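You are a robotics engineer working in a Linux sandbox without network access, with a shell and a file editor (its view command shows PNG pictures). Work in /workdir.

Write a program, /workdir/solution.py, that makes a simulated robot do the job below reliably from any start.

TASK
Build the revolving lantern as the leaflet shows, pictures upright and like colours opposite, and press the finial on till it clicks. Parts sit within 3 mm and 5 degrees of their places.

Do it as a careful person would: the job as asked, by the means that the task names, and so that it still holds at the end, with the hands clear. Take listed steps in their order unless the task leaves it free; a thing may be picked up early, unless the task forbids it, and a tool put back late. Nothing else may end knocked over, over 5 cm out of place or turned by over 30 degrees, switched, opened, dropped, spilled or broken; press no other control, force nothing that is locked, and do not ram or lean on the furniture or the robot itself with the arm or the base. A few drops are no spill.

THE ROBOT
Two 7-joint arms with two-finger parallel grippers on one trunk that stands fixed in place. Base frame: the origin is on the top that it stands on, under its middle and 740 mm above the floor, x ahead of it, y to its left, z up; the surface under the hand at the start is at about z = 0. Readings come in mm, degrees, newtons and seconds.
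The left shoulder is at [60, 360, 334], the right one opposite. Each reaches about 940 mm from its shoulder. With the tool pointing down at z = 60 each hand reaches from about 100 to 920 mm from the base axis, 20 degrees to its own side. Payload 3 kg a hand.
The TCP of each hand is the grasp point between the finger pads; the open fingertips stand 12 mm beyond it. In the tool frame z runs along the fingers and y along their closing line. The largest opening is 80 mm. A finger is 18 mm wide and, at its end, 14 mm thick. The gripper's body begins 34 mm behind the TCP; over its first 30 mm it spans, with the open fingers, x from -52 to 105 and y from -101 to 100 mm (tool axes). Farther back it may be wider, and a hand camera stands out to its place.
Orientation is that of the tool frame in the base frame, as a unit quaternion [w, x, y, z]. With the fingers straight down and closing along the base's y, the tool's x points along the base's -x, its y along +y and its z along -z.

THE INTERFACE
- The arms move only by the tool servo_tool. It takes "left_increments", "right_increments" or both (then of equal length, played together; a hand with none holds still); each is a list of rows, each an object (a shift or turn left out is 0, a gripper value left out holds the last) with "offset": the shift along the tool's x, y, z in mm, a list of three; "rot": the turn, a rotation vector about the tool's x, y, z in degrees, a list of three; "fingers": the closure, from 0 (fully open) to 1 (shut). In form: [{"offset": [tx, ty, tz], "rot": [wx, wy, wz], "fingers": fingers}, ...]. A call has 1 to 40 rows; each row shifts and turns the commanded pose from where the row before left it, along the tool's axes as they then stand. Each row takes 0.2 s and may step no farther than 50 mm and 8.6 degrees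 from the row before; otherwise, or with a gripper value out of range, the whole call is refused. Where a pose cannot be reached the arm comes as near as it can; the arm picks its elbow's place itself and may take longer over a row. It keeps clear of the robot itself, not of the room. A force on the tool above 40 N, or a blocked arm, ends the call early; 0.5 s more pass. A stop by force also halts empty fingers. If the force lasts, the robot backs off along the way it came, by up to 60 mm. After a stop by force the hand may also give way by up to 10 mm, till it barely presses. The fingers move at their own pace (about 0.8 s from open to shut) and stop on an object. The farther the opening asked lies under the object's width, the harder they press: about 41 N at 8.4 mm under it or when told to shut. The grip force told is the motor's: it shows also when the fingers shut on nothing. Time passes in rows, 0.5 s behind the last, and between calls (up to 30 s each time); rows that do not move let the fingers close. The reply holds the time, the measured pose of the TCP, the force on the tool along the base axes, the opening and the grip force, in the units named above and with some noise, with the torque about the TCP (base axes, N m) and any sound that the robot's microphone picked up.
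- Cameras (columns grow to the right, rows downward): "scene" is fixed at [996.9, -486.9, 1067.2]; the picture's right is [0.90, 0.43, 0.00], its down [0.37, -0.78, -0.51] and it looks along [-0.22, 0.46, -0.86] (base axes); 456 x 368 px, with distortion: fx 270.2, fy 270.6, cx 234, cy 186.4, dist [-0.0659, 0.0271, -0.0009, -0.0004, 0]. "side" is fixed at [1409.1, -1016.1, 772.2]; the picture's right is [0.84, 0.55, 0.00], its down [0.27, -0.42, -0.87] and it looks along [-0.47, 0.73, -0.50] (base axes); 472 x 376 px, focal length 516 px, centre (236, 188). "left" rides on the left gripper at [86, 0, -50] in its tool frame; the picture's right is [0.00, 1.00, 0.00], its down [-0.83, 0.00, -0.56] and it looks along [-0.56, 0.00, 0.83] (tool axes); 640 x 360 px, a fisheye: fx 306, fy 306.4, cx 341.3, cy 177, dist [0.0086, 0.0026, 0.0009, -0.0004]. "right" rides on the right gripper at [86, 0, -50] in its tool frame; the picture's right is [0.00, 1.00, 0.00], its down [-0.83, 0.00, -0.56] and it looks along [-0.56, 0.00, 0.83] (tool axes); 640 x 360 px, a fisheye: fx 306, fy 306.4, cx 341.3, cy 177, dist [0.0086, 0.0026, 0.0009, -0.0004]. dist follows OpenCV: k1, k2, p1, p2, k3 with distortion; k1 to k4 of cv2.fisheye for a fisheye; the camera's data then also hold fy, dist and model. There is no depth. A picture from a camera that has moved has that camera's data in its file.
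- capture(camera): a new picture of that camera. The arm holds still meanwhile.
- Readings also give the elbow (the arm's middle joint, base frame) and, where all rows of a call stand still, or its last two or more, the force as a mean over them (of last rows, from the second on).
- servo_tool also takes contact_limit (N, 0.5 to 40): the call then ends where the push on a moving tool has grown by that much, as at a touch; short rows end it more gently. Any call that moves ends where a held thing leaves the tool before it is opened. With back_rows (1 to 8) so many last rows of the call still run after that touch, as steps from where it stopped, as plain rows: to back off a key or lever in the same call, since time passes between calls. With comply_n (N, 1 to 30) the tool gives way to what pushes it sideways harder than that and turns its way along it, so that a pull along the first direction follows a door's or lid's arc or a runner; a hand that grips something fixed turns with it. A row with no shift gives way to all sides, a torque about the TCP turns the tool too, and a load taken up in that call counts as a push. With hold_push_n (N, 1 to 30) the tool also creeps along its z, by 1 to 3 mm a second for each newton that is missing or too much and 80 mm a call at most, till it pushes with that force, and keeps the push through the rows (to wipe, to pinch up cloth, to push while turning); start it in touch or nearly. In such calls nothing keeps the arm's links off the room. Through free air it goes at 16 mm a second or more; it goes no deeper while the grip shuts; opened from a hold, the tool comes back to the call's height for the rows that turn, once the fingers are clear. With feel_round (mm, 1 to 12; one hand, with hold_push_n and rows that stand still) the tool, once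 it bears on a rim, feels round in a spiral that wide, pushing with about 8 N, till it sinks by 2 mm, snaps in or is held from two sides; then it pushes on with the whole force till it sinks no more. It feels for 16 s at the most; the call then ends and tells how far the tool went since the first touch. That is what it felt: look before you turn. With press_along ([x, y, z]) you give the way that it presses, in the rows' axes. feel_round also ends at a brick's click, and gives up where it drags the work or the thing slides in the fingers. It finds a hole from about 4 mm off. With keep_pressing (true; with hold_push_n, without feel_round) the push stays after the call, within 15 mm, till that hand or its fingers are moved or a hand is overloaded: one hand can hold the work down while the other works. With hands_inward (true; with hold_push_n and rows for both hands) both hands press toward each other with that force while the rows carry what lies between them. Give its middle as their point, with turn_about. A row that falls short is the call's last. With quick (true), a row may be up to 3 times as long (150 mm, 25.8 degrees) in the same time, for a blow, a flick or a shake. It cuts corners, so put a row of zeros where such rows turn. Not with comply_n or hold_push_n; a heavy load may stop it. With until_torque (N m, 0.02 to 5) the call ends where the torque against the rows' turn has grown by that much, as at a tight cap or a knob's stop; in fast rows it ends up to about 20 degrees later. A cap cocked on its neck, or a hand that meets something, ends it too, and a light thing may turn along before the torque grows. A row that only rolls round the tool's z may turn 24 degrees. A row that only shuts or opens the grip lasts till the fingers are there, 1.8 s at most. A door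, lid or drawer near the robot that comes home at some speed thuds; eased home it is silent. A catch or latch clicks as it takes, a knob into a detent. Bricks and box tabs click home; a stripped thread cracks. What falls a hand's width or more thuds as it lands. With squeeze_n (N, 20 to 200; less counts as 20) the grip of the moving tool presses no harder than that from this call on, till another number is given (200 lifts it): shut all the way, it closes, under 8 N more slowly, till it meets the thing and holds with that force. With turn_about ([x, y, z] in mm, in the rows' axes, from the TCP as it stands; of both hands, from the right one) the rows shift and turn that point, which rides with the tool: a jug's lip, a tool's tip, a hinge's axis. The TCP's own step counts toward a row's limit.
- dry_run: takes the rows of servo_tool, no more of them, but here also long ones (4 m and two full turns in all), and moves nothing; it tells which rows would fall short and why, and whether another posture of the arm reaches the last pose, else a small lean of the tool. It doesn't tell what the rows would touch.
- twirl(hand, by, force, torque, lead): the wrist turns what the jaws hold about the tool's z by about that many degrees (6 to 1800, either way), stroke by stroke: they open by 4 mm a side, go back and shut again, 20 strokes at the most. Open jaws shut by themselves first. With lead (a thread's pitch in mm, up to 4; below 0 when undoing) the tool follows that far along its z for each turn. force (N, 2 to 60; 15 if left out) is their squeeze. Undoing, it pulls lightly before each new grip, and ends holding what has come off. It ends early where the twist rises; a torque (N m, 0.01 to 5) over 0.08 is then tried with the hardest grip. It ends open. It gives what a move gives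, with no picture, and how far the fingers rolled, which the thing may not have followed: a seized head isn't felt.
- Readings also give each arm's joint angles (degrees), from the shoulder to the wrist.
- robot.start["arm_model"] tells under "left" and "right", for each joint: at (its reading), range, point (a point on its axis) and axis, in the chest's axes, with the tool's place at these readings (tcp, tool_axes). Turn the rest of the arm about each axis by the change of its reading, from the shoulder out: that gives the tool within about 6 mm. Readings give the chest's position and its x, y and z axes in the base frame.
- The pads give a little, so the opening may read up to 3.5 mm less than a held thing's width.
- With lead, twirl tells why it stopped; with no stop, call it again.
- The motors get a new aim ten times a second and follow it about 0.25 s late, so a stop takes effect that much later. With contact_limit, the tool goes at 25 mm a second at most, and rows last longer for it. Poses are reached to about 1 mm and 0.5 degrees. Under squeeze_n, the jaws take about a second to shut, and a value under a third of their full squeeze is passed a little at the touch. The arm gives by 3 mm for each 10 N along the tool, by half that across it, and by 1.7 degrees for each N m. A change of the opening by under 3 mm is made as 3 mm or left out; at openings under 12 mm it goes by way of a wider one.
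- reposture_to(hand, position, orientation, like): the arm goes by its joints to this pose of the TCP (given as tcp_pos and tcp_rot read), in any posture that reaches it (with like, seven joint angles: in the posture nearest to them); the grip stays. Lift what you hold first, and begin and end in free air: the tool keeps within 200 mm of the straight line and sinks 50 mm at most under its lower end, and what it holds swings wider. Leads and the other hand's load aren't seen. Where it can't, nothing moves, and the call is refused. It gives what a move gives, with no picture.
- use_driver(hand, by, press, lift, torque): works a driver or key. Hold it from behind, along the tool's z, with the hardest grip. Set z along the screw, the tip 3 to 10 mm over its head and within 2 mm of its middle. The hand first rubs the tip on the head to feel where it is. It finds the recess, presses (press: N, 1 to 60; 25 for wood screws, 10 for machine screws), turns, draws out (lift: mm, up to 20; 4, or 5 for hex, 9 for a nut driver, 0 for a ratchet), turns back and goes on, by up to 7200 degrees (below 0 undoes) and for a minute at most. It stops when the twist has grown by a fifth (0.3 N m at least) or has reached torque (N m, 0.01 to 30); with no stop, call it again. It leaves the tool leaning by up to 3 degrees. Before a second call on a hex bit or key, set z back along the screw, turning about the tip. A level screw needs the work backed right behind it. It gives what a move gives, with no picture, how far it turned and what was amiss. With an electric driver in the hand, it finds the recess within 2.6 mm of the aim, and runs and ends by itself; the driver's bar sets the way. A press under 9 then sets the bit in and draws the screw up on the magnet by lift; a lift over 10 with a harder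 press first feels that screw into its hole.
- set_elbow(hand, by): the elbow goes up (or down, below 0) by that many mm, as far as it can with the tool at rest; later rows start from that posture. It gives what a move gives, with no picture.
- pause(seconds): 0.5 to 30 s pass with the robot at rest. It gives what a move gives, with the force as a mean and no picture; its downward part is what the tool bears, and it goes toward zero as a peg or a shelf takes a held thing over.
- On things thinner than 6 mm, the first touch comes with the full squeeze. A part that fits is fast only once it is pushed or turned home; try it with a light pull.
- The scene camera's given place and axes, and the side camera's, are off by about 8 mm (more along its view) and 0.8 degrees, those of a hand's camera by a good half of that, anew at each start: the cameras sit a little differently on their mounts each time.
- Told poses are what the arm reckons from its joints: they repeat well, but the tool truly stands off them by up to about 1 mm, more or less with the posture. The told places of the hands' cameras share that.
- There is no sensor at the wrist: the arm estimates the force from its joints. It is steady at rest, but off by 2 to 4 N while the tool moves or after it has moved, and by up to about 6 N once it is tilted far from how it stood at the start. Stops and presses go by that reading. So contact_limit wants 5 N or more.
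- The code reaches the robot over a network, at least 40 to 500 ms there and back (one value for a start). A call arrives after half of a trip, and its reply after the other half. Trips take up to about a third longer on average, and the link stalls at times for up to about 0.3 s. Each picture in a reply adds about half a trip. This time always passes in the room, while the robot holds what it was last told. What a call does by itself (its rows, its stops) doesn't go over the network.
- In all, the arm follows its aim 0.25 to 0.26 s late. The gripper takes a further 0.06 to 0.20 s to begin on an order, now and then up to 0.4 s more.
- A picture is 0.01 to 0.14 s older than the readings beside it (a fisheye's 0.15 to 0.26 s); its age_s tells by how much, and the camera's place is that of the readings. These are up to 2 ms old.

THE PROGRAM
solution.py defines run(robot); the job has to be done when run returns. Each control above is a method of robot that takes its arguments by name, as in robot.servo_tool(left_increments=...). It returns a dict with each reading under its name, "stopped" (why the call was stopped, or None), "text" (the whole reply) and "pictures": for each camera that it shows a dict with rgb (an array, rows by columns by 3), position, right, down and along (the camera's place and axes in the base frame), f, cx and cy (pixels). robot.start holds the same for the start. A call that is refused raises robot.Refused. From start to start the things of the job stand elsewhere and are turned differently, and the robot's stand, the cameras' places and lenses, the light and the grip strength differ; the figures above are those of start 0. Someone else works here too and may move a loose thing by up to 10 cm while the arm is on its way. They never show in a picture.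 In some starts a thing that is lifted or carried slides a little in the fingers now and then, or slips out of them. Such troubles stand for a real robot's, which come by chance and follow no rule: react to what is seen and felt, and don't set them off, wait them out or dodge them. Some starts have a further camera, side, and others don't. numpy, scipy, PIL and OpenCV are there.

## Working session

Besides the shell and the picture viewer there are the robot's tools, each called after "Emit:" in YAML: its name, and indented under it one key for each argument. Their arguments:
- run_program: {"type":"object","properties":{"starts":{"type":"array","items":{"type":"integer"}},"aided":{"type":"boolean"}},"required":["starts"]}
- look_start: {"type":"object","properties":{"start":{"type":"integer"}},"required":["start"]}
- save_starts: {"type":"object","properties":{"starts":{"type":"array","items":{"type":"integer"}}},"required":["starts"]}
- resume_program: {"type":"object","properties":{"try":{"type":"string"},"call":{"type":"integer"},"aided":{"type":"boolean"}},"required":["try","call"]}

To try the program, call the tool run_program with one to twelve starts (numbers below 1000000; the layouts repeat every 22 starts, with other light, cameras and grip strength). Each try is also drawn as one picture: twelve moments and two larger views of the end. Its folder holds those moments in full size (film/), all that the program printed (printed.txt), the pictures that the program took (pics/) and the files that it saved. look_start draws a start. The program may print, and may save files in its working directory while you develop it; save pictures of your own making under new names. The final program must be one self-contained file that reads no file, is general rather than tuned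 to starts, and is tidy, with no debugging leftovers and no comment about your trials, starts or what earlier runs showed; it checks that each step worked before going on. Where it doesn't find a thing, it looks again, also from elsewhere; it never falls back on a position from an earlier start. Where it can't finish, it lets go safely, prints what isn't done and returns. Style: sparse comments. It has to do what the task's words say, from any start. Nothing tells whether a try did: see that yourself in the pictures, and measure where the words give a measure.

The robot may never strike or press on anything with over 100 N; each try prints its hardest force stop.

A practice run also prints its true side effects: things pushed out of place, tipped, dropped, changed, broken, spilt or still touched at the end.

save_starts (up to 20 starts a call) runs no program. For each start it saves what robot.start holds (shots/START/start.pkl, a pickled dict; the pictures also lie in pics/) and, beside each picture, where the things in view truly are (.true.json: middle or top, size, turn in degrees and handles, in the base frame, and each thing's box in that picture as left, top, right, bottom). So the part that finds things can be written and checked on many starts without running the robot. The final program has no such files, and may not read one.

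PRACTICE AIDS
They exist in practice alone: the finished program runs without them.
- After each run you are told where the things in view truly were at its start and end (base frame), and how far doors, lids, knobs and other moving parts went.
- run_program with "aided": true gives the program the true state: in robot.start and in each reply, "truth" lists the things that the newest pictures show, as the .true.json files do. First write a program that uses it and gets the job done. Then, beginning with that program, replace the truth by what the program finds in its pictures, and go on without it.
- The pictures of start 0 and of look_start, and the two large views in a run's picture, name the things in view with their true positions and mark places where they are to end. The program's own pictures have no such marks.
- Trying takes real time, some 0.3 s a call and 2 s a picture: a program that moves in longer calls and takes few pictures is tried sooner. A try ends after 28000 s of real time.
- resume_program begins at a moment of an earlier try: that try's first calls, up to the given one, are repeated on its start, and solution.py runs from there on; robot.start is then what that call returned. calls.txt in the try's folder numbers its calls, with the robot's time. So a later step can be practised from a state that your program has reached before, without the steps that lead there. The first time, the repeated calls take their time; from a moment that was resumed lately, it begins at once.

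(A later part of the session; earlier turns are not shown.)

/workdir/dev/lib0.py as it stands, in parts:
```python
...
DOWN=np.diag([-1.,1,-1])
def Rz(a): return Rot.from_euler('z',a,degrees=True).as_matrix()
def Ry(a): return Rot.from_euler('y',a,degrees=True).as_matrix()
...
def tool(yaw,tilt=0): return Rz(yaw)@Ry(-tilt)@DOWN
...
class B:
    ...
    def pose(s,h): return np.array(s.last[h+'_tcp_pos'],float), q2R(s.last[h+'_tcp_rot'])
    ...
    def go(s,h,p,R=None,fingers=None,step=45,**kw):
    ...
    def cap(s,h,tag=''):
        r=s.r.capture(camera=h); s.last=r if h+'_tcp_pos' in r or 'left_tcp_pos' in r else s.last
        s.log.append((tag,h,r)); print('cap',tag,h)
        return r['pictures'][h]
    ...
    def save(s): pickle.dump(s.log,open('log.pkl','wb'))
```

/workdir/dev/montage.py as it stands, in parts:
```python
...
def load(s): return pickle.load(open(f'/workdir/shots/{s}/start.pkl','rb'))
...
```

View /workdir/view/v1.png

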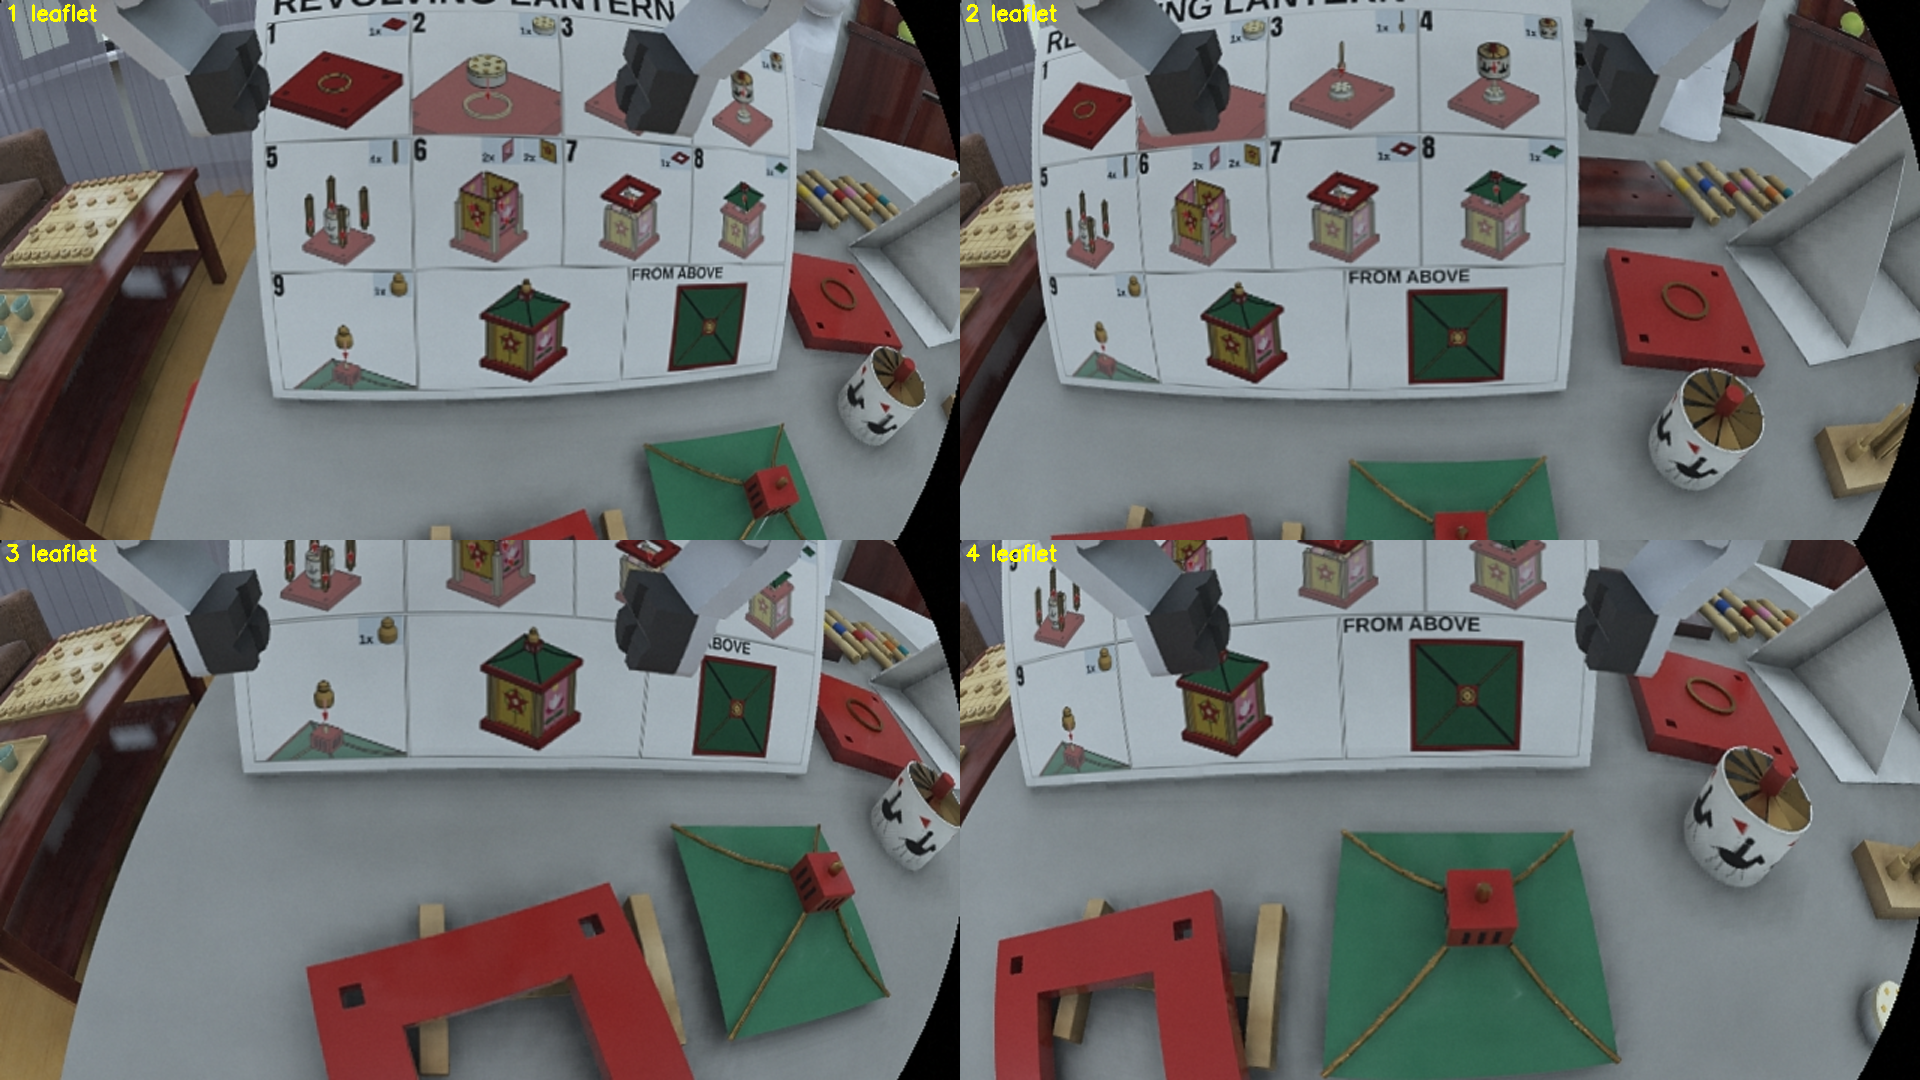

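View /workdir/view/v2.png

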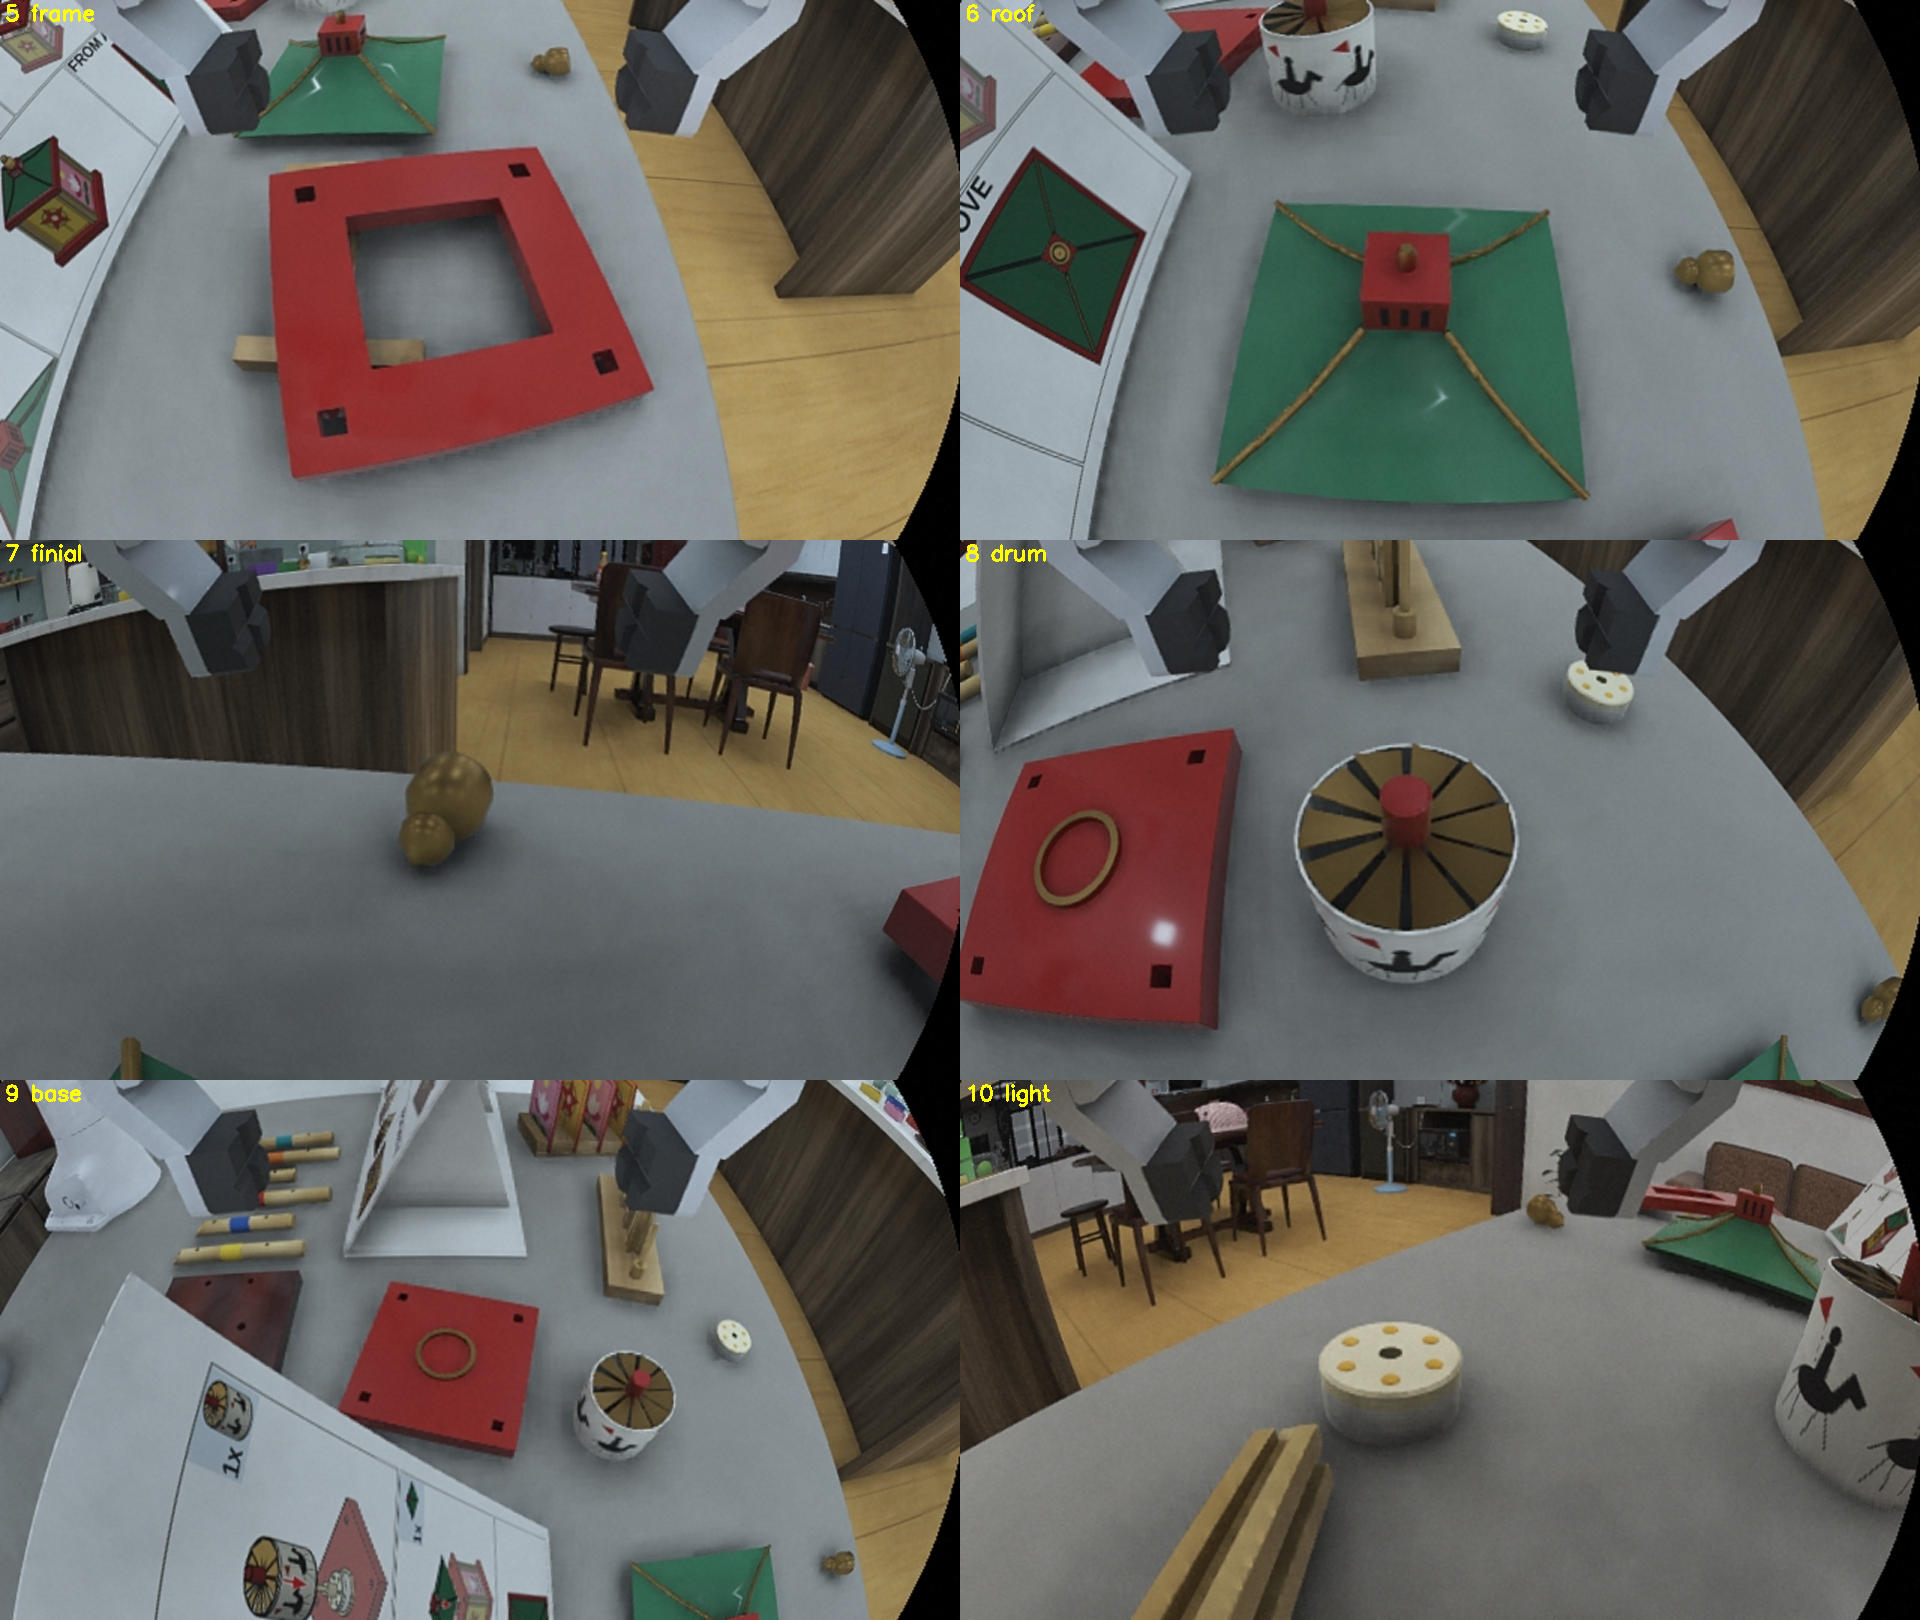

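View /workdir/view/v3.png

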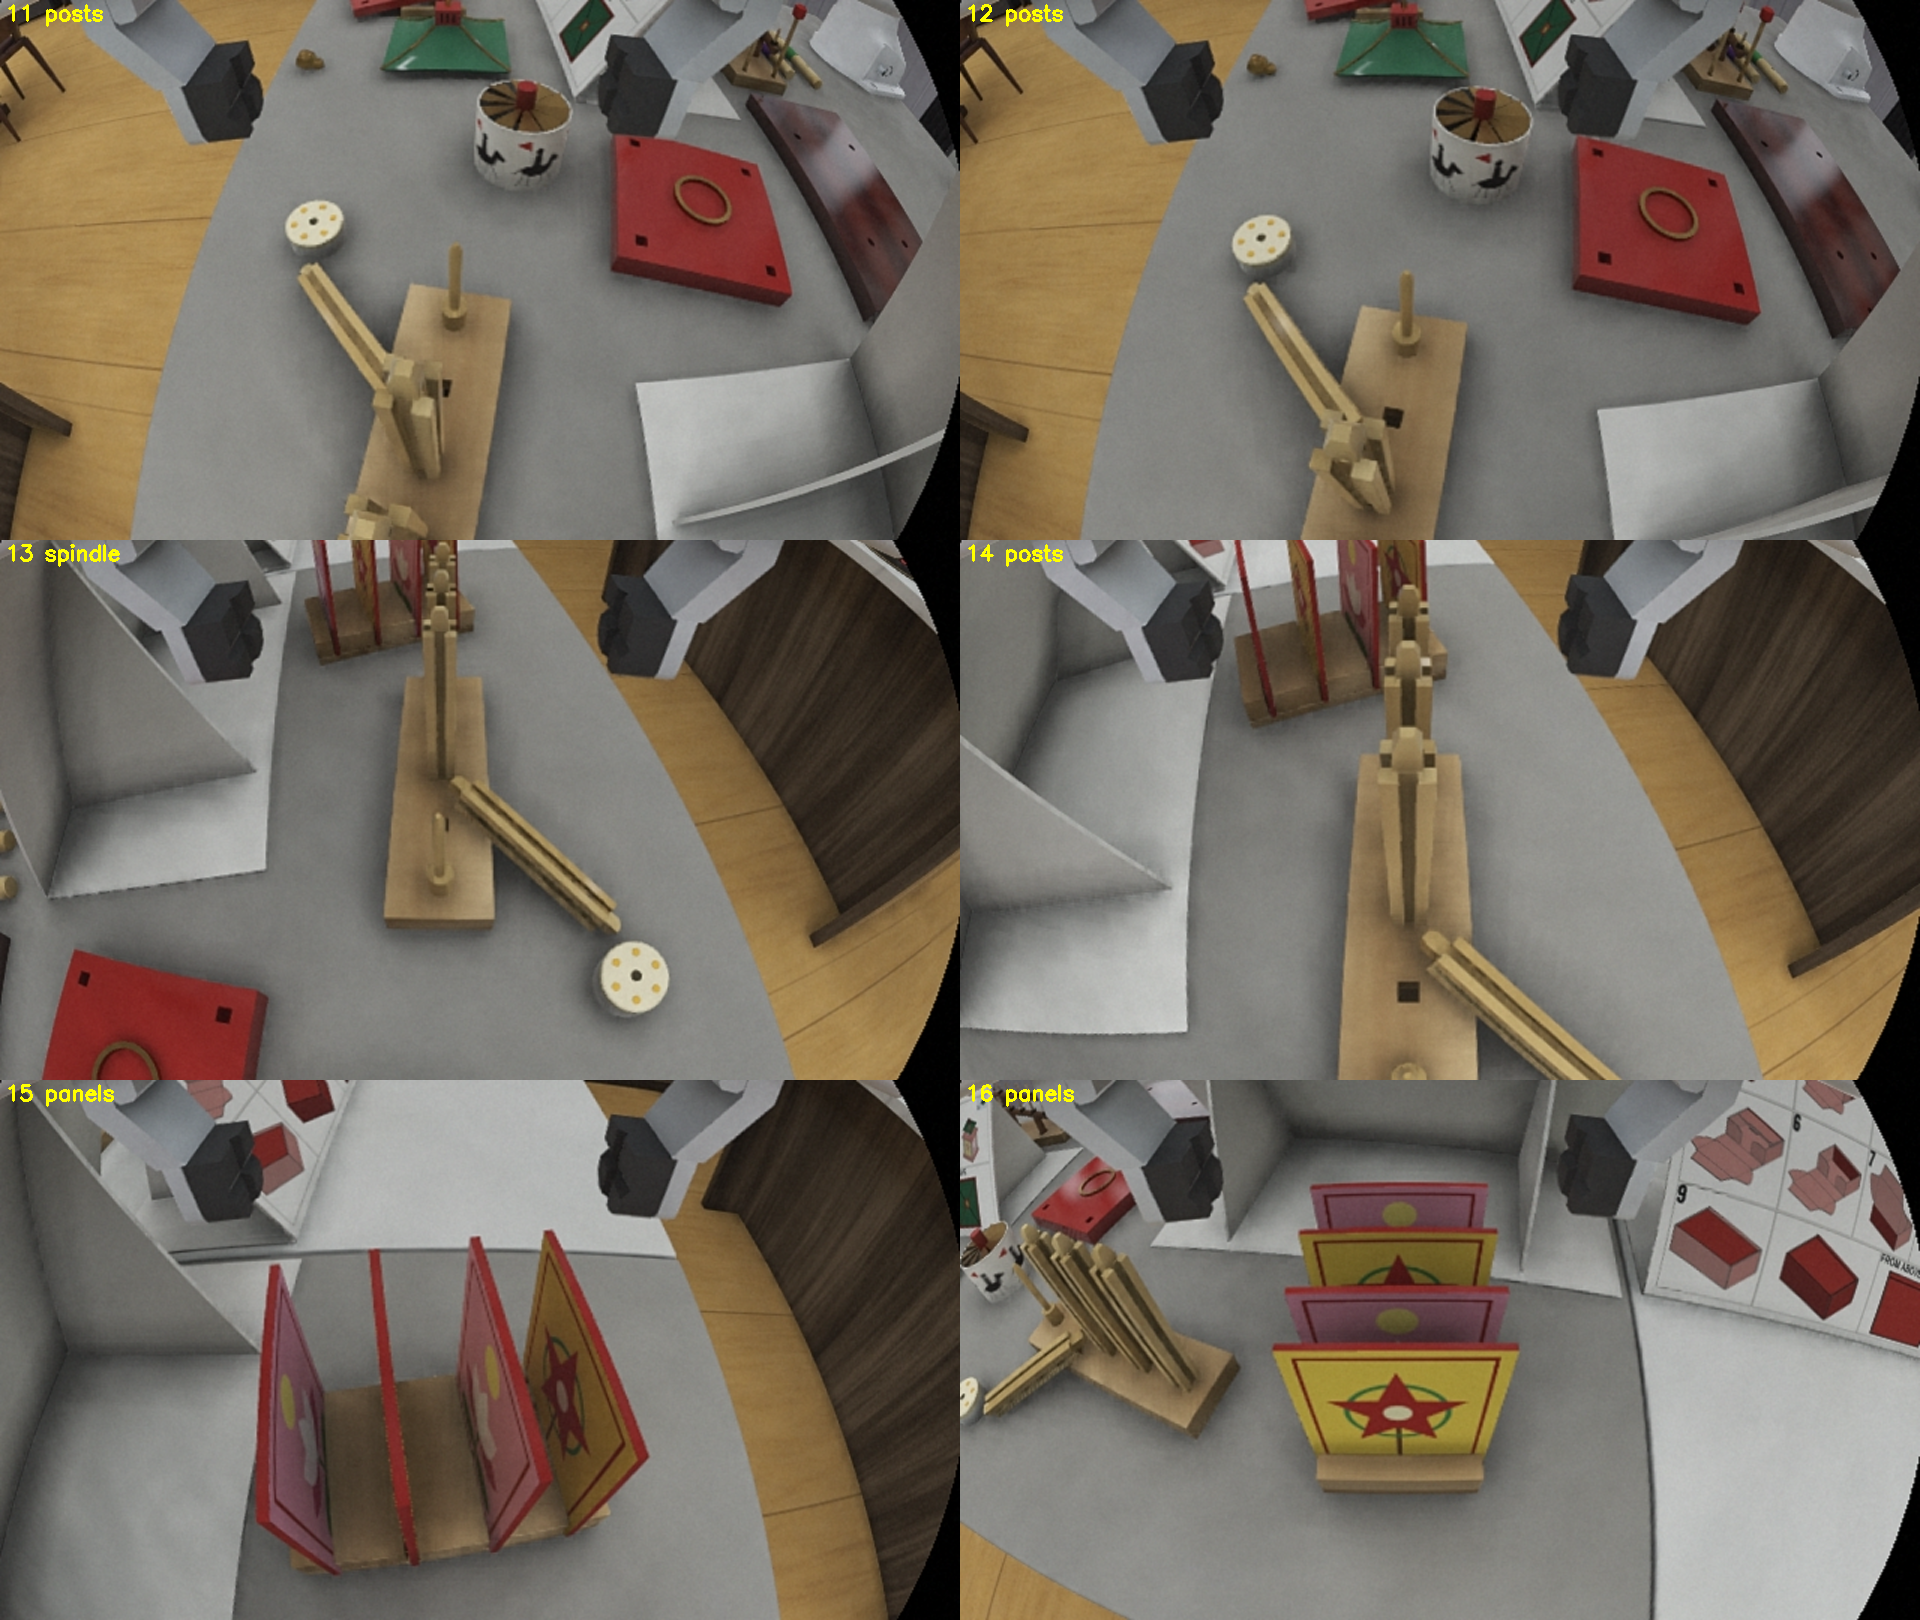

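```bash
cd /workdir; cat runs/005_start0/printed.txt | cut -c1-170; python3 - <<'E'
import pickle,cv2,numpy as np
L=pickle.load(open('runs/005_start0/log.pkl','rb'))
im=L[7][2]['pictures']['right']['rgb'][::-1,::-1,::-1]
a=cv2.resize(im[0:110,60:200],None,fx=6,fy=6,interpolation=cv2.INTER_CUBIC)
b=cv2.resize(im[0:110,390:530],None,fx=6,fy=6,interpolation=cv2.INTER_CUBIC)
x=np.hstack([a,b]); x=(255*(x/255.)**0.6).astype(np.uint8)
cv2.imwrite('view/v.png',x)
E
pip list 2>/dev/null | head -50; which gcc g++ cc
```

```text
go right [ 484.1 -211.9  420. ] err [-1.  -0.2  0. ] 0.16 None F [-1.9, 1.9, -0.5] q [10.0, -20.4, 8.1, 126.9, 2.9, 73.2, 16.8] t 1.3 []
go left [341.3 671.5 420. ] err [ 0.3 -0.3  0.5] 0.2 None F [0.8, -1.1, 0.5] q [-47.4, -25.3, -0.4, 131.5, -0.2, 73.8, -47.8] t 2.8 []
go right [ 750. -315.  400.] err [ 0.  -0.4  1.2] 0.16 None F [-0.6, 0.7, -1.6] q [2.7, 25.7, 1.3, 72.7, -0.6, 81.6, -86.1] t 5.9 []
go right [ 750. -315.  400.] err [ 0.8 -0.2 -1. ] 0.24 None F [-0.8, 1.1, -1.5] q [-6.1, 26.2, 13.4, 73.1, -6.0, 81.1, -171.2] t 8.9 []
cap leaflet right
go right [ 740. -400.  260.] err [-0.9 -0.1  1.4] 0.16 None F [-1.0, 1.5, -0.9] q [-10.8, 38.5, 11.1, 71.1, -6.7, 86.2, -177.8] t 12.0 []
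cap leaflet right
go right [ 740. -230.  260.] err [ 0.3  0.  -0.2] 0.24 None F [-0.8, 2.4, 0.0] q [0.2, 41.8, 15.2, 66.5, -6.4, 87.6, -163.9] t 15.1 []
cap leaflet right
go right [ 760. -400.  170.] err [-0.5  1.8 -1.6] 0.49 None F [-0.4, -0.2, 1.3] q [-11.0, 40.1, 10.1, 83.5, -7.0, 62.1, -177.6] t 19.1 []
cap leaflet right
go right [ 760. -230.  170.] err [ 0.8 -2.5  0.1] 0.33 None F [0.4, 2.2, -1.9] q [0.1, 42.5, 13.3, 79.8, -8.7, 63.6, -163.1] t 23.0 []
cap leaflet right
go right [ 800. -300.  300.] err [0.1 1.7 0.1] 0.58 None F [-0.5, 0.9, -0.5] q [6.9, 39.0, -3.0, 66.2, 1.5, 75.0, -86.0] t 28.2 []
go right [ 827.  -397.6  131.3] err [ 0.4  0.9 -0.8] 0.28 None F [0.4, 0.9, -3.2] q [-1.2, 54.0, -2.5, 65.3, 2.6, 60.6, -93.8] t 30.1 []
cap frame right
go right [ 762.  -200.4  119. ] err [-0.8 -0.5  1.5] 0.3 None F [1.1, 2.0, 0.0] q [14.3, 44.1, -1.9, 84.8, 1.6, 50.8, -78.0] t 33.4 []
cap roof right
go right [ 800. -200.  250.] err [ 1.3  0.  -0.3] 0.36 None F [1.0, 1.8, -1.4] q [15.8, 38.4, -6.5, 76.9, 11.6, 57.4, -39.7] t 37.0 []
go right [ 901.  -173.7   61.4] err [ 0.3 -0.7  0.3] 0.22 None F [0.0, 1.1, -1.5] q [20.2, 73.6, -14.4, 49.8, 18.3, 33.0, -4.3] t 39.5 []
cap finial right
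go right [ 800. -100.  300.] err [ 0.6 -0.5  0.1] 0.44 None F [0.3, 0.7, -0.8] q [22.6, 42.4, -6.9, 63.1, 9.9, 66.0, -30.0] t 43.1 []
go right [711.5 -11.2 125.7] err [-1.1  0.1  0.7] 0.39 None F [-0.1, 1.2, 0.1] q [31.5, 47.5, -4.5, 77.7, 4.2, 54.9, -44.4] t 44.9 []
cap drum right
go right [700. -20. 400.] err [ 0.7  0.9 -1. ] 0.49 None F [-1.1, 0.8, -1.2] q [28.0, 35.0, -0.1, 58.3, 0.4, 86.5, -62.1] t 49.4 []
go right [571.  -90.9 286.1] err [ 0.  -1.2  0.8] 0.3 None F [0.8, 2.1, -0.1] q [27.4, 7.6, 0.3, 115.8, -0.4, 56.9, -62.0] t 51.3 []
cap base right
go right [ 600. -400.  450.] err [0.6 0.4 1.1] 0.28 None F [0.7, 1.9, -0.2] q [10.1, -3.8, -13.8, 105.3, -1.0, 78.6, -3.6] t 56.1 []
go left [600. 400. 420.] err [ 0.2 -0.1  0. ] 0.16 None F [-1.0, -0.2, 1.8] q [-32.3, -4.2, 27.2, 109.9, 1.9, 73.9, -5.8] t 58.9 []
go left [760. 300. 350.] err [0.3 1.4 1.4] 0.43 None F [-1.4, 0.9, 2.6] q [-21.2, 32.8, 36.2, 75.5, -18.9, 77.8, -45.0] t 62.0 []
go left [845.9  69.7  75.5] err [-1.5 -0.7 -0.8] 0.49 None F [-0.4, -1.7, 0.4] q [0.4, 69.6, 30.4, 60.8, -20.5, 34.2, -28.3] t 64.7 []
cap light left
go left [780. 150. 330.] err [ 0.9 -0.9  0.5] 0.28 None F [-0.1, -0.4, 0.1] q [-1.1, 45.1, 31.3, 56.8, -21.9, 83.2, -34.8] t 69.3 []
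go left [770.  172.8 195.7] err [-0.3 -0.5  0.8] 0.18 None F [-1.6, -1.4, 1.5] q [-10.0, 47.2, 35.6, 76.5, -28.0, 65.2, -61.4] t 70.9 []
cap posts left
go left [765.  154.  192.3] err [ 0.7  0.4 -0.6] 0.16 None F [-0.9, -0.1, 0.3] q [-8.5, 47.6, 35.4, 76.4, -28.3, 64.8, -60.0] t 73.6 []
cap posts left
go left [760. 250. 330.] err [-0.8  0.2 -0.3] 0.47 None F [-0.4, -0.2, 0.3] q [-7.4, 31.4, 22.0, 76.7, -11.3, 74.1, 15.0] t 78.4 []
go left [760. 250. 330.] err [ 0.8 -0.2  0.3] 0.36 None F [-1.3, 1.3, 0.9] q [1.0, 30.3, 10.9, 76.4, -6.0, 73.6, 92.0] t 81.1 []
go left [757.4 107.8 202.3] err [-0.8  0.5 -1.1] 0.27 None F [-1.3, -1.1, 0.8] q [10.4, 43.1, 13.4, 74.9, -10.5, 63.1, 105.0] t 82.8 []
cap spindle left
go left [772.2 212.6 177.5] err [-0.2 -0.2 -0.2] 0.47 None F [-2.2, -1.2, 0.0] q [3.0, 41.9, 11.6, 80.4, -8.8, 58.9, 95.9] t 85.7 []
cap posts left
go left [760.  431.6 184. ] err [-0.6 -0.2  0.4] 0.23 None F [-0.8, -0.7, -0.1] q [-12.1, 36.2, 7.6, 88.7, -5.2, 55.5, 87.2] t 89.0 []
cap panels left
go left [760. 430. 300.] err [-0.1 -0.4 -0.8] 0.23 None F [-3.1, -0.6, 0.1] q [-11.4, 29.7, 7.3, 81.7, -3.8, 68.9, 86.6] t 92.7 []
go left [760. 430. 300.] err [-0.6 -0.4 -0.1] 0.43 None F [-2.0, -1.9, 0.8] q [-21.9, 30.9, 21.3, 81.7, -11.9, 69.4, 0.6] t 95.8 []
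go left [760. 430. 300.] err [-0.2  0.1 -0.1] 0.16 None F [-2.5, -1.8, 0.6] q [-32.4, 34.4, 35.8, 80.8, -20.4, 71.5, -84.8] t 99.0 []
go left [760. 430. 300.] err [ 0.4 -0.2  0.5] 0.4 None F [-2.0, -2.6, -0.2] q [-39.5, 38.4, 46.9, 80.2, -28.5, 73.7, -160.6] t 101.9 []
go left [827.2 441.6 211.9] err [-0.5 -0.6 -0.1] 0.39 None F [-0.9, 0.8, 0.3] q [-28.1, 56.6, 40.0, 59.2, -33.4, 74.4, -163.3] t 103.2 []
cap panels leftwhich: no gcc in (/usr/local/sbin:/usr/local/bin:/usr/sbin:/usr/bin:/sbin:/bin)
which: no g++ in (/usr/local/sbin:/usr/local/bin:/usr/sbin:/usr/bin:/sbin:/bin)
which: no cc in (/usr/local/sbin:/usr/local/bin:/usr/sbin:/usr/bin:/sbin:/bin)
```

View /workdir/view/v.png

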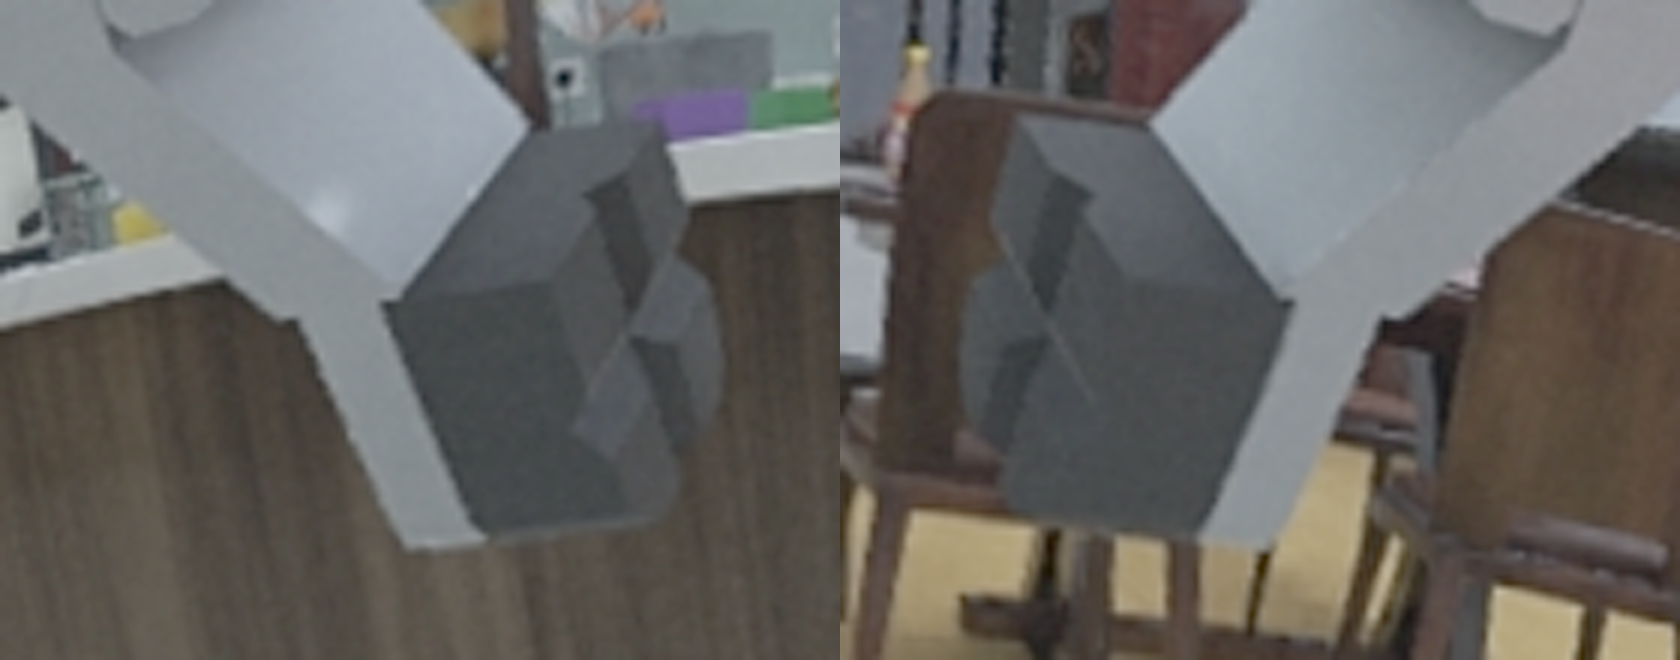

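```bash
cd /workdir; cat > dev/kin.py <<'E'
import numpy as np
from scipy.spatial.transform import Rotation as Rot
DH=[(0,0,0),(0,0,-90),(0,316,90),(82.5,0,90),(-82.5,384,-90),(0,0,90),(88,0,90)]
SH={'left':np.array([60,360,334.]),'right':np.array([60,-360,334.])}
def toQ(h,r):
    r=np.array(r,float); s=1 if h=='right' else -1
    return np.radians([s*r[0],r[1],s*r[2],-r[3],s*r[4],180-r[5],s*r[6]])
def fk(h,Q):
    Q=np.atleast_2d(Q); n=len(Q)
    T=np.tile(np.eye(4),(n,1,1)); T[:,:3,3]=SH[h]; out=[]
    for i,(a,d,al) in enumerate(DH):
        ca,sa=np.cos(np.radians(al)),np.sin(np.radians(al)); c,s=np.cos(Q[:,i]),np.sin(Q[:,i])
        A=np.zeros((n,4,4)); A[:,0,0]=c;A[:,0,1]=-s;A[:,0,3]=a
        A[:,1,0]=s*ca;A[:,1,1]=c*ca;A[:,1,2]=-sa;A[:,1,3]=-sa*d
        A[:,2,0]=s*sa;A[:,2,1]=c*sa;A[:,2,2]=ca;A[:,2,3]=ca*d;A[:,3,3]=1
        T=T@A; out.append(T)
    A=np.diag([-1.,-1,1,1]);A[2,3]=207
    out.append(T@A)
    return np.stack(out,1)
def jac(F):
    z=F[:,:7,:3,2];o=F[:,:7,:3,3];p=F[:,7,:3,3]
    return np.concatenate([np.cross(z,p[:,None]-o),z],2).transpose(0,2,1)
def q2R(q): return Rot.from_quat([q[1],q[2],q[3],q[0]]).as_matrix()
if __name__=='__main__':
    import pickle
    L=pickle.load(open('/workdir/runs/005_start0/log.pkl','rb'))
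    for tag,h,r in L:
        F=fk(h,toQ(h,r[h+'_joint angles']))[0]
        R=q2R(r[h+'_tcp_rot'])
        print(tag,h,np.round(F[7,:3,3]-r[h+'_tcp_pos'],1),np.round(Rot.from_matrix(R.T@F[7,:3,:3]).as_rotvec(degrees=True),2),np.round(F[3,:3,3]-r[h+'_elbow'],1),'W',np.round(F[4,:3,3]),'E',np.round(F[3,:3,3]))
    import re
    prev={}
    for line in open('/workdir/runs/005_start0/printed.txt'):
        m=re.match(r'go (\w+).* q (\[.*?\])',line)
        if not m: continue
        h=m[1];Q1=toQ(h,eval(m[2]))
        if h in prev:
            Q=prev[h].copy();F0=fk(h,Q)[0,7];F1=fk(h,Q1)[0,7]
            rv=Rot.from_matrix(F0[:3,:3].T@F1[:3,:3]).as_rotvec()
            for t in list(np.linspace(0,1,60))+[1,1]:
                p=F0[:3,3]*(1-t)+F1[:3,3]*t;R=F0[:3,:3]@Rot.from_rotvec(rv*t).as_matrix()
                F=fk(h,Q);J=jac(F)[0];e=np.r_[p-F[0,7,:3,3],Rot.from_matrix(R@F[0,7,:3,:3].T).as_rotvec()]
                Q+=np.linalg.pinv(J)@e
            print(h,np.round(np.degrees(prev[h][[0,2,4]])),np.round(np.degrees(Q1[[0,2,4]])),np.round(np.degrees((Q1-Q)[[0,2,4]]),1))
        prev[h]=Q1
E
python3 dev/kin.py
```

```text
Traceback (most recent call last):
  File "/workdir/dev/kin.py", line 28, in <module>
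    F=fk(h,toQ(h,r[h+'_joint angles']))[0]
                 ~^^^^^^^^^^^^^^^^^^^
KeyError: 'right_joint angles'
```

```bash
cd /workdir; python3 - <<'E'
import pickle
L=pickle.load(open('runs/005_start0/log.pkl','rb'))
print(L[0][2].keys()); print(L[0][2]['text']); print({k:v for k,v in L[0][2]['pictures']['right'].items() if k!='rgb'})
L=pickle.load(open('runs/004_start0/log.pkl','rb'))
print(L[0][2].keys()); print(L[0][2]['text']); 
E
```

```text
dict_keys(['stopped', 'text', 'taken', 'pictures'])
taken
{'position': array([ 836. , -319.4,  450. ]), 'right': array([-3.930e-02, -9.992e-01,  1.000e-04]), 'down': array([-0.829 ,  0.0326,  0.5582]), 'along': array([-0.5578,  0.0218, -0.8297]), 'f': 306.0, 'cx': 341.3, 'cy': 177.0, 'fy': 306.4, 'dist': array([ 0.0086,  0.0026,  0.0009, -0.0004]), 'model': 'fisheye', 'age_s': 0.156}
dict_keys(['stopped', 'text', 'taken', 'truth', 'pictures'])
taken
```

```bash
cd /workdir; python3 - <<'E'
s=open('dev/kin.py').read()
a=s.index("    import pickle"); b=s.index("    import re")
s=s[:a]+s[b:]
s=s.replace("Q1=toQ(h,eval(m[2]))","Q1=toQ(h,eval(m[2]));F=fk(h,Q1)[0];print(line[:34],np.round(F[7,:3,3],1),'W',np.round(F[4,:3,3]),'E',np.round(F[3,:3,3]),end=' ')")
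open('dev/kin.py','w').write(s)
E
python3 dev/kin.py
```

```text
go right [ 484.1 -211.9  420. ] er [ 483.3 -212.1  420.7] W [ 399. -237.  627.] E [  25. -354.  659.] go left [341.3 671.5 420. ] err [  [341.2 671.  420. ] W [282. 606. 627.] E [ 19. 316. 655.] go right [ 750. -315.  400.] err [ [ 749.9 -316.   401.5] W [ 662. -322.  609.] E [ 271. -348.  583.] right [10.  8.  3.] [ 3.  1. -1.] [-0.2  0.2 -0.1]
go right [ 750. -315.  400.] err [ [ 750.9 -314.7  399. ] W [ 663. -325.  606.] E [ 272. -363.  582.] right [ 3.  1. -1.] [-6. 13. -6.] [-0.6  0.8 -0.3]
go right [ 740. -400.  260.] err [ [ 739.2 -399.3  260.9] W [ 708. -402.  484.] E [ 318. -393.  531.] right [-6. 13. -6.] [-11.  11.  -7.] [-0.3  0.5 -0.3]
go right [ 740. -230.  260.] err [ [ 740.  -229.8  259.7] W [ 712. -252.  482.] E [ 330. -337.  517.] right [-11.  11.  -7.] [ 0. 15. -6.] [-0.4  0.7 -0.4]
go right [ 760. -400.  170.] err [ [ 760.  -398.3  169.4] W [ 690. -401.  383.] E [ 324. -396.  523.] right [ 0. 15. -6.] [-11.  10.  -7.] [ 1.1 -1.5  1.1]
go right [ 760. -230.  170.] err [ [ 761.  -233.2  170.4] W [ 694. -256.  384.] E [ 333. -341.  513.] right [-11.  10.  -7.] [ 0. 13. -9.] [-0.7  0.9 -0.7]
go right [ 800. -300.  300.] err [ [ 799.9 -297.4  299.7] W [ 713. -302.  507.] E [ 322. -333.  528.] right [ 0. 13. -9.] [ 7. -3.  2.] [ 0.6 -0.9  0.6]
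go right [ 827.  -397.6  131.3] er [ 827.  -396.7  130.6] W [ 739. -392.  337.] E [ 364. -370.  453.] right [ 7. -3.  2.] [-1. -2.  3.] [-0.6  0.9 -0.8]
go right [ 762.  -200.4  119. ] er [ 761.2 -201.   120.3] W [ 674. -219.  327.] E [ 331. -294.  504.] right [-1. -2.  3.] [14. -2.  2.] [ 0.7 -0.8  0.8]
go right [ 800. -200.  250.] err [ [ 801.5 -199.9  249.9] W [ 690. -233.  443.] E [ 313. -298.  531.] right [14. -2.  2.] [16. -6. 12.] [-0.6  0.8 -0.6]
go right [ 901.  -173.7   61.4] er [ 901.  -174.6   61.4] W [ 735. -197.  211.] E [ 373. -267.  347.] right [16. -6. 12.] [ 20. -14.  18.] [ 0.3 -0.6  0.9]
go right [ 800. -100.  300.] err [ [ 801.  -101.6  299.9] W [ 691. -148.  490.] E [ 316. -264.  512.] right [ 20. -14.  18.] [23. -7. 10.] [-1.   1.6 -1.2]
go right [711.5 -11.2 125.7] err [ [710.6 -11.2 126.8] W [632. -50. 334.] E [ 309. -215.  487.] right [23. -7. 10.] [32. -4.  4.] [ 1.2 -1.6  1.5]
go right [700. -20. 400.] err [ 0. [700.5 -18.9 399.1] W [623. -62. 606.] E [ 280. -243.  546.] right [32. -4.  4.] [28. -0.  0.] [-1.1  1.8 -1. ]
go right [571.  -90.9 286.1] err [ [570.8 -92.8 286.3] W [ 494. -133.  494.] E [ 170. -303.  636.] right [28. -0.  0.] [27.  0. -0.] [-0.6  0.7 -0.1]
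go right [ 600. -400.  450.] err [ [ 600.5 -399.8  450.8] W [ 513. -394.  658.] E [ 122. -369.  655.] right [27.  0. -0.] [ 10. -14.  -1.] [-1.2  1.2  0.1]
go left [600. 400. 420.] err [ 0.2 [599.9 400.1 419.8] W [513. 391. 627.] E [122. 355. 655.] left [47.  0.  0.] [ 32. -27.  -2.] [-1.   1.   0.1]
go left [760. 300. 350.] err [0.3  [760.  301.2 350.9] W [675. 324. 558.] E [289. 397. 564.] left [ 32. -27.  -2.] [ 21. -36.  19.] [ 1.6 -2.4  1.5]
go left [845.9  69.7  75.5] err [- [844.8  69.1  75.5] W [711. 164. 229.] E [381. 316. 377.] left [ 21. -36.  19.] [ -0. -30.  20.] [-0.7  1.3 -1.9]
go left [780. 150. 330.] err [ 0.9 [781.2 149.5 330. ] W [701. 186. 537.] E [334. 322. 507.] left [ -0. -30.  20.] [  1. -31.  22.] [ 0.3 -0.7  0.5]
go left [770.  172.8 195.7] err [- [769.5 171.3 196.4] W [693. 213. 404.] E [342. 361. 499.] left [  1. -31.  22.] [ 10. -36.  28.] [ 0.5 -0.9  0.7]
go left [765.  154.  192.3] err [  [766.  154.8 192.3] W [690. 199. 399.] E [343. 354. 497.] left [ 10. -36.  28.] [  8. -35.  28.] [-0.1  0.1 -0.1]
go left [760. 250. 330.] err [-0.8 [759.4 250.9 329.5] W [675. 275. 536.] E [292. 359. 564.] left [  8. -35.  28.] [  7. -22.  11.] [-1.2  1.7 -1. ]
go left [760. 250. 330.] err [ 0.8 [760.9 249.1 331.2] W [674. 267. 538.] E [289. 340. 566.] left [  7. -22.  11.] [ -1. -11.   6.] [ 0.5 -0.7  0.4]
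go left [757.4 107.8 202.3] err [- [757.  108.6 202.1] W [677. 145. 409.] E [327. 292. 510.] left [ -1. -11.   6.] [-10. -13.  10.] [ 1.1 -1.6  1.2]
go left [772.2 212.6 177.5] err [- [772.  211.8 177.3] W [689. 237. 385.] E [330. 329. 515.] left [-10. -13.  10.] [ -3. -12.   9.] [-0.6  0.8 -0.6]
go left [760.  431.6 184. ] err [- [759.1 432.1 183.6] W [671. 428. 391.] E [309. 402. 541.] left [ -3. -12.   9.] [12. -8.  5.] [ 0.3 -0.3  0.3]
go left [760. 430. 300.] err [-0.1 [759.5 430.4 299. ] W [672. 425. 506.] E [285. 395. 568.] left [12. -8.  5.] [11. -7.  4.] [-0.7  0.9 -0.5]
go left [760. 430. 300.] err [-0.6 [759.6 429.4 300.4] W [671. 429. 507.] E [283. 417. 566.] left [11. -7.  4.] [ 22. -21.  12.] [ 0.4 -0.6  0.3]
go left [760. 430. 300.] err [-0.2 [759.7 430.3 299.8] W [673. 438. 507.] E [283. 444. 557.] left [ 22. -21.  12.] [ 32. -36.  20.] [ 0.4 -0.5  0.3]
go left [760. 430. 300.] err [ 0.4 [760.  430.2 299.6] W [674. 443. 507.] E [284. 466. 547.] left [ 32. -36.  20.] [ 40. -47.  29.] [-0.9  1.4 -1.1]
go left [827.2 441.6 211.9] err [- [826.9 441.2 211.6] W [739. 453. 419.] E [348. 454. 455.] left [ 40. -47.  29.] [ 28. -40.  33.] [-0.2  0.5 -0.5]
```

```bash
cd /workdir; cat dev/lib0.py > solution.py; cat >> solution.py <<'E'
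def T(psi,tau,spin): return Rz(psi)@Ry(-tau)@DOWN@Rz(-spin)
def run(robot):
    b=B(robot)
    for h,s in (('right',1),('left',-1)):
        p,R=b.pose(h); b.go(h,[p[0],p[1],420])
    for h,s in (('right',1),('left',-1)):
        b.go(h,[500,-450*s,430],tool(0,0))
    for h,s in (('right',1),('left',-1)):
        for p,psi,tau,spin in (((700,-200,380),0,0,-80),((600,-330,400),0,-15,0),((720,-480,370),0,0,90),((720,-160,370),10,5,80),((790,-110,330),15,25,165),((790,-430,330),0,25,180),((700,-400,400),0,0,90),((500,-450,430),0,0,0)):
            b.go(h,[p[0],p[1]*s,p[2]],T(psi*s,tau,spin*s))
            if p[2]<430 and p!=(700,-400,400):
                r=robot.pause(seconds=0.5); b.last=r
                b.cap(h,'survey'); b.log[-1][2].update({k:v for k,v in r.items() if k!='pictures'})
    b.log.append(('start',None,robot.start))
    b.save()
E
```

```text
(no output)
```

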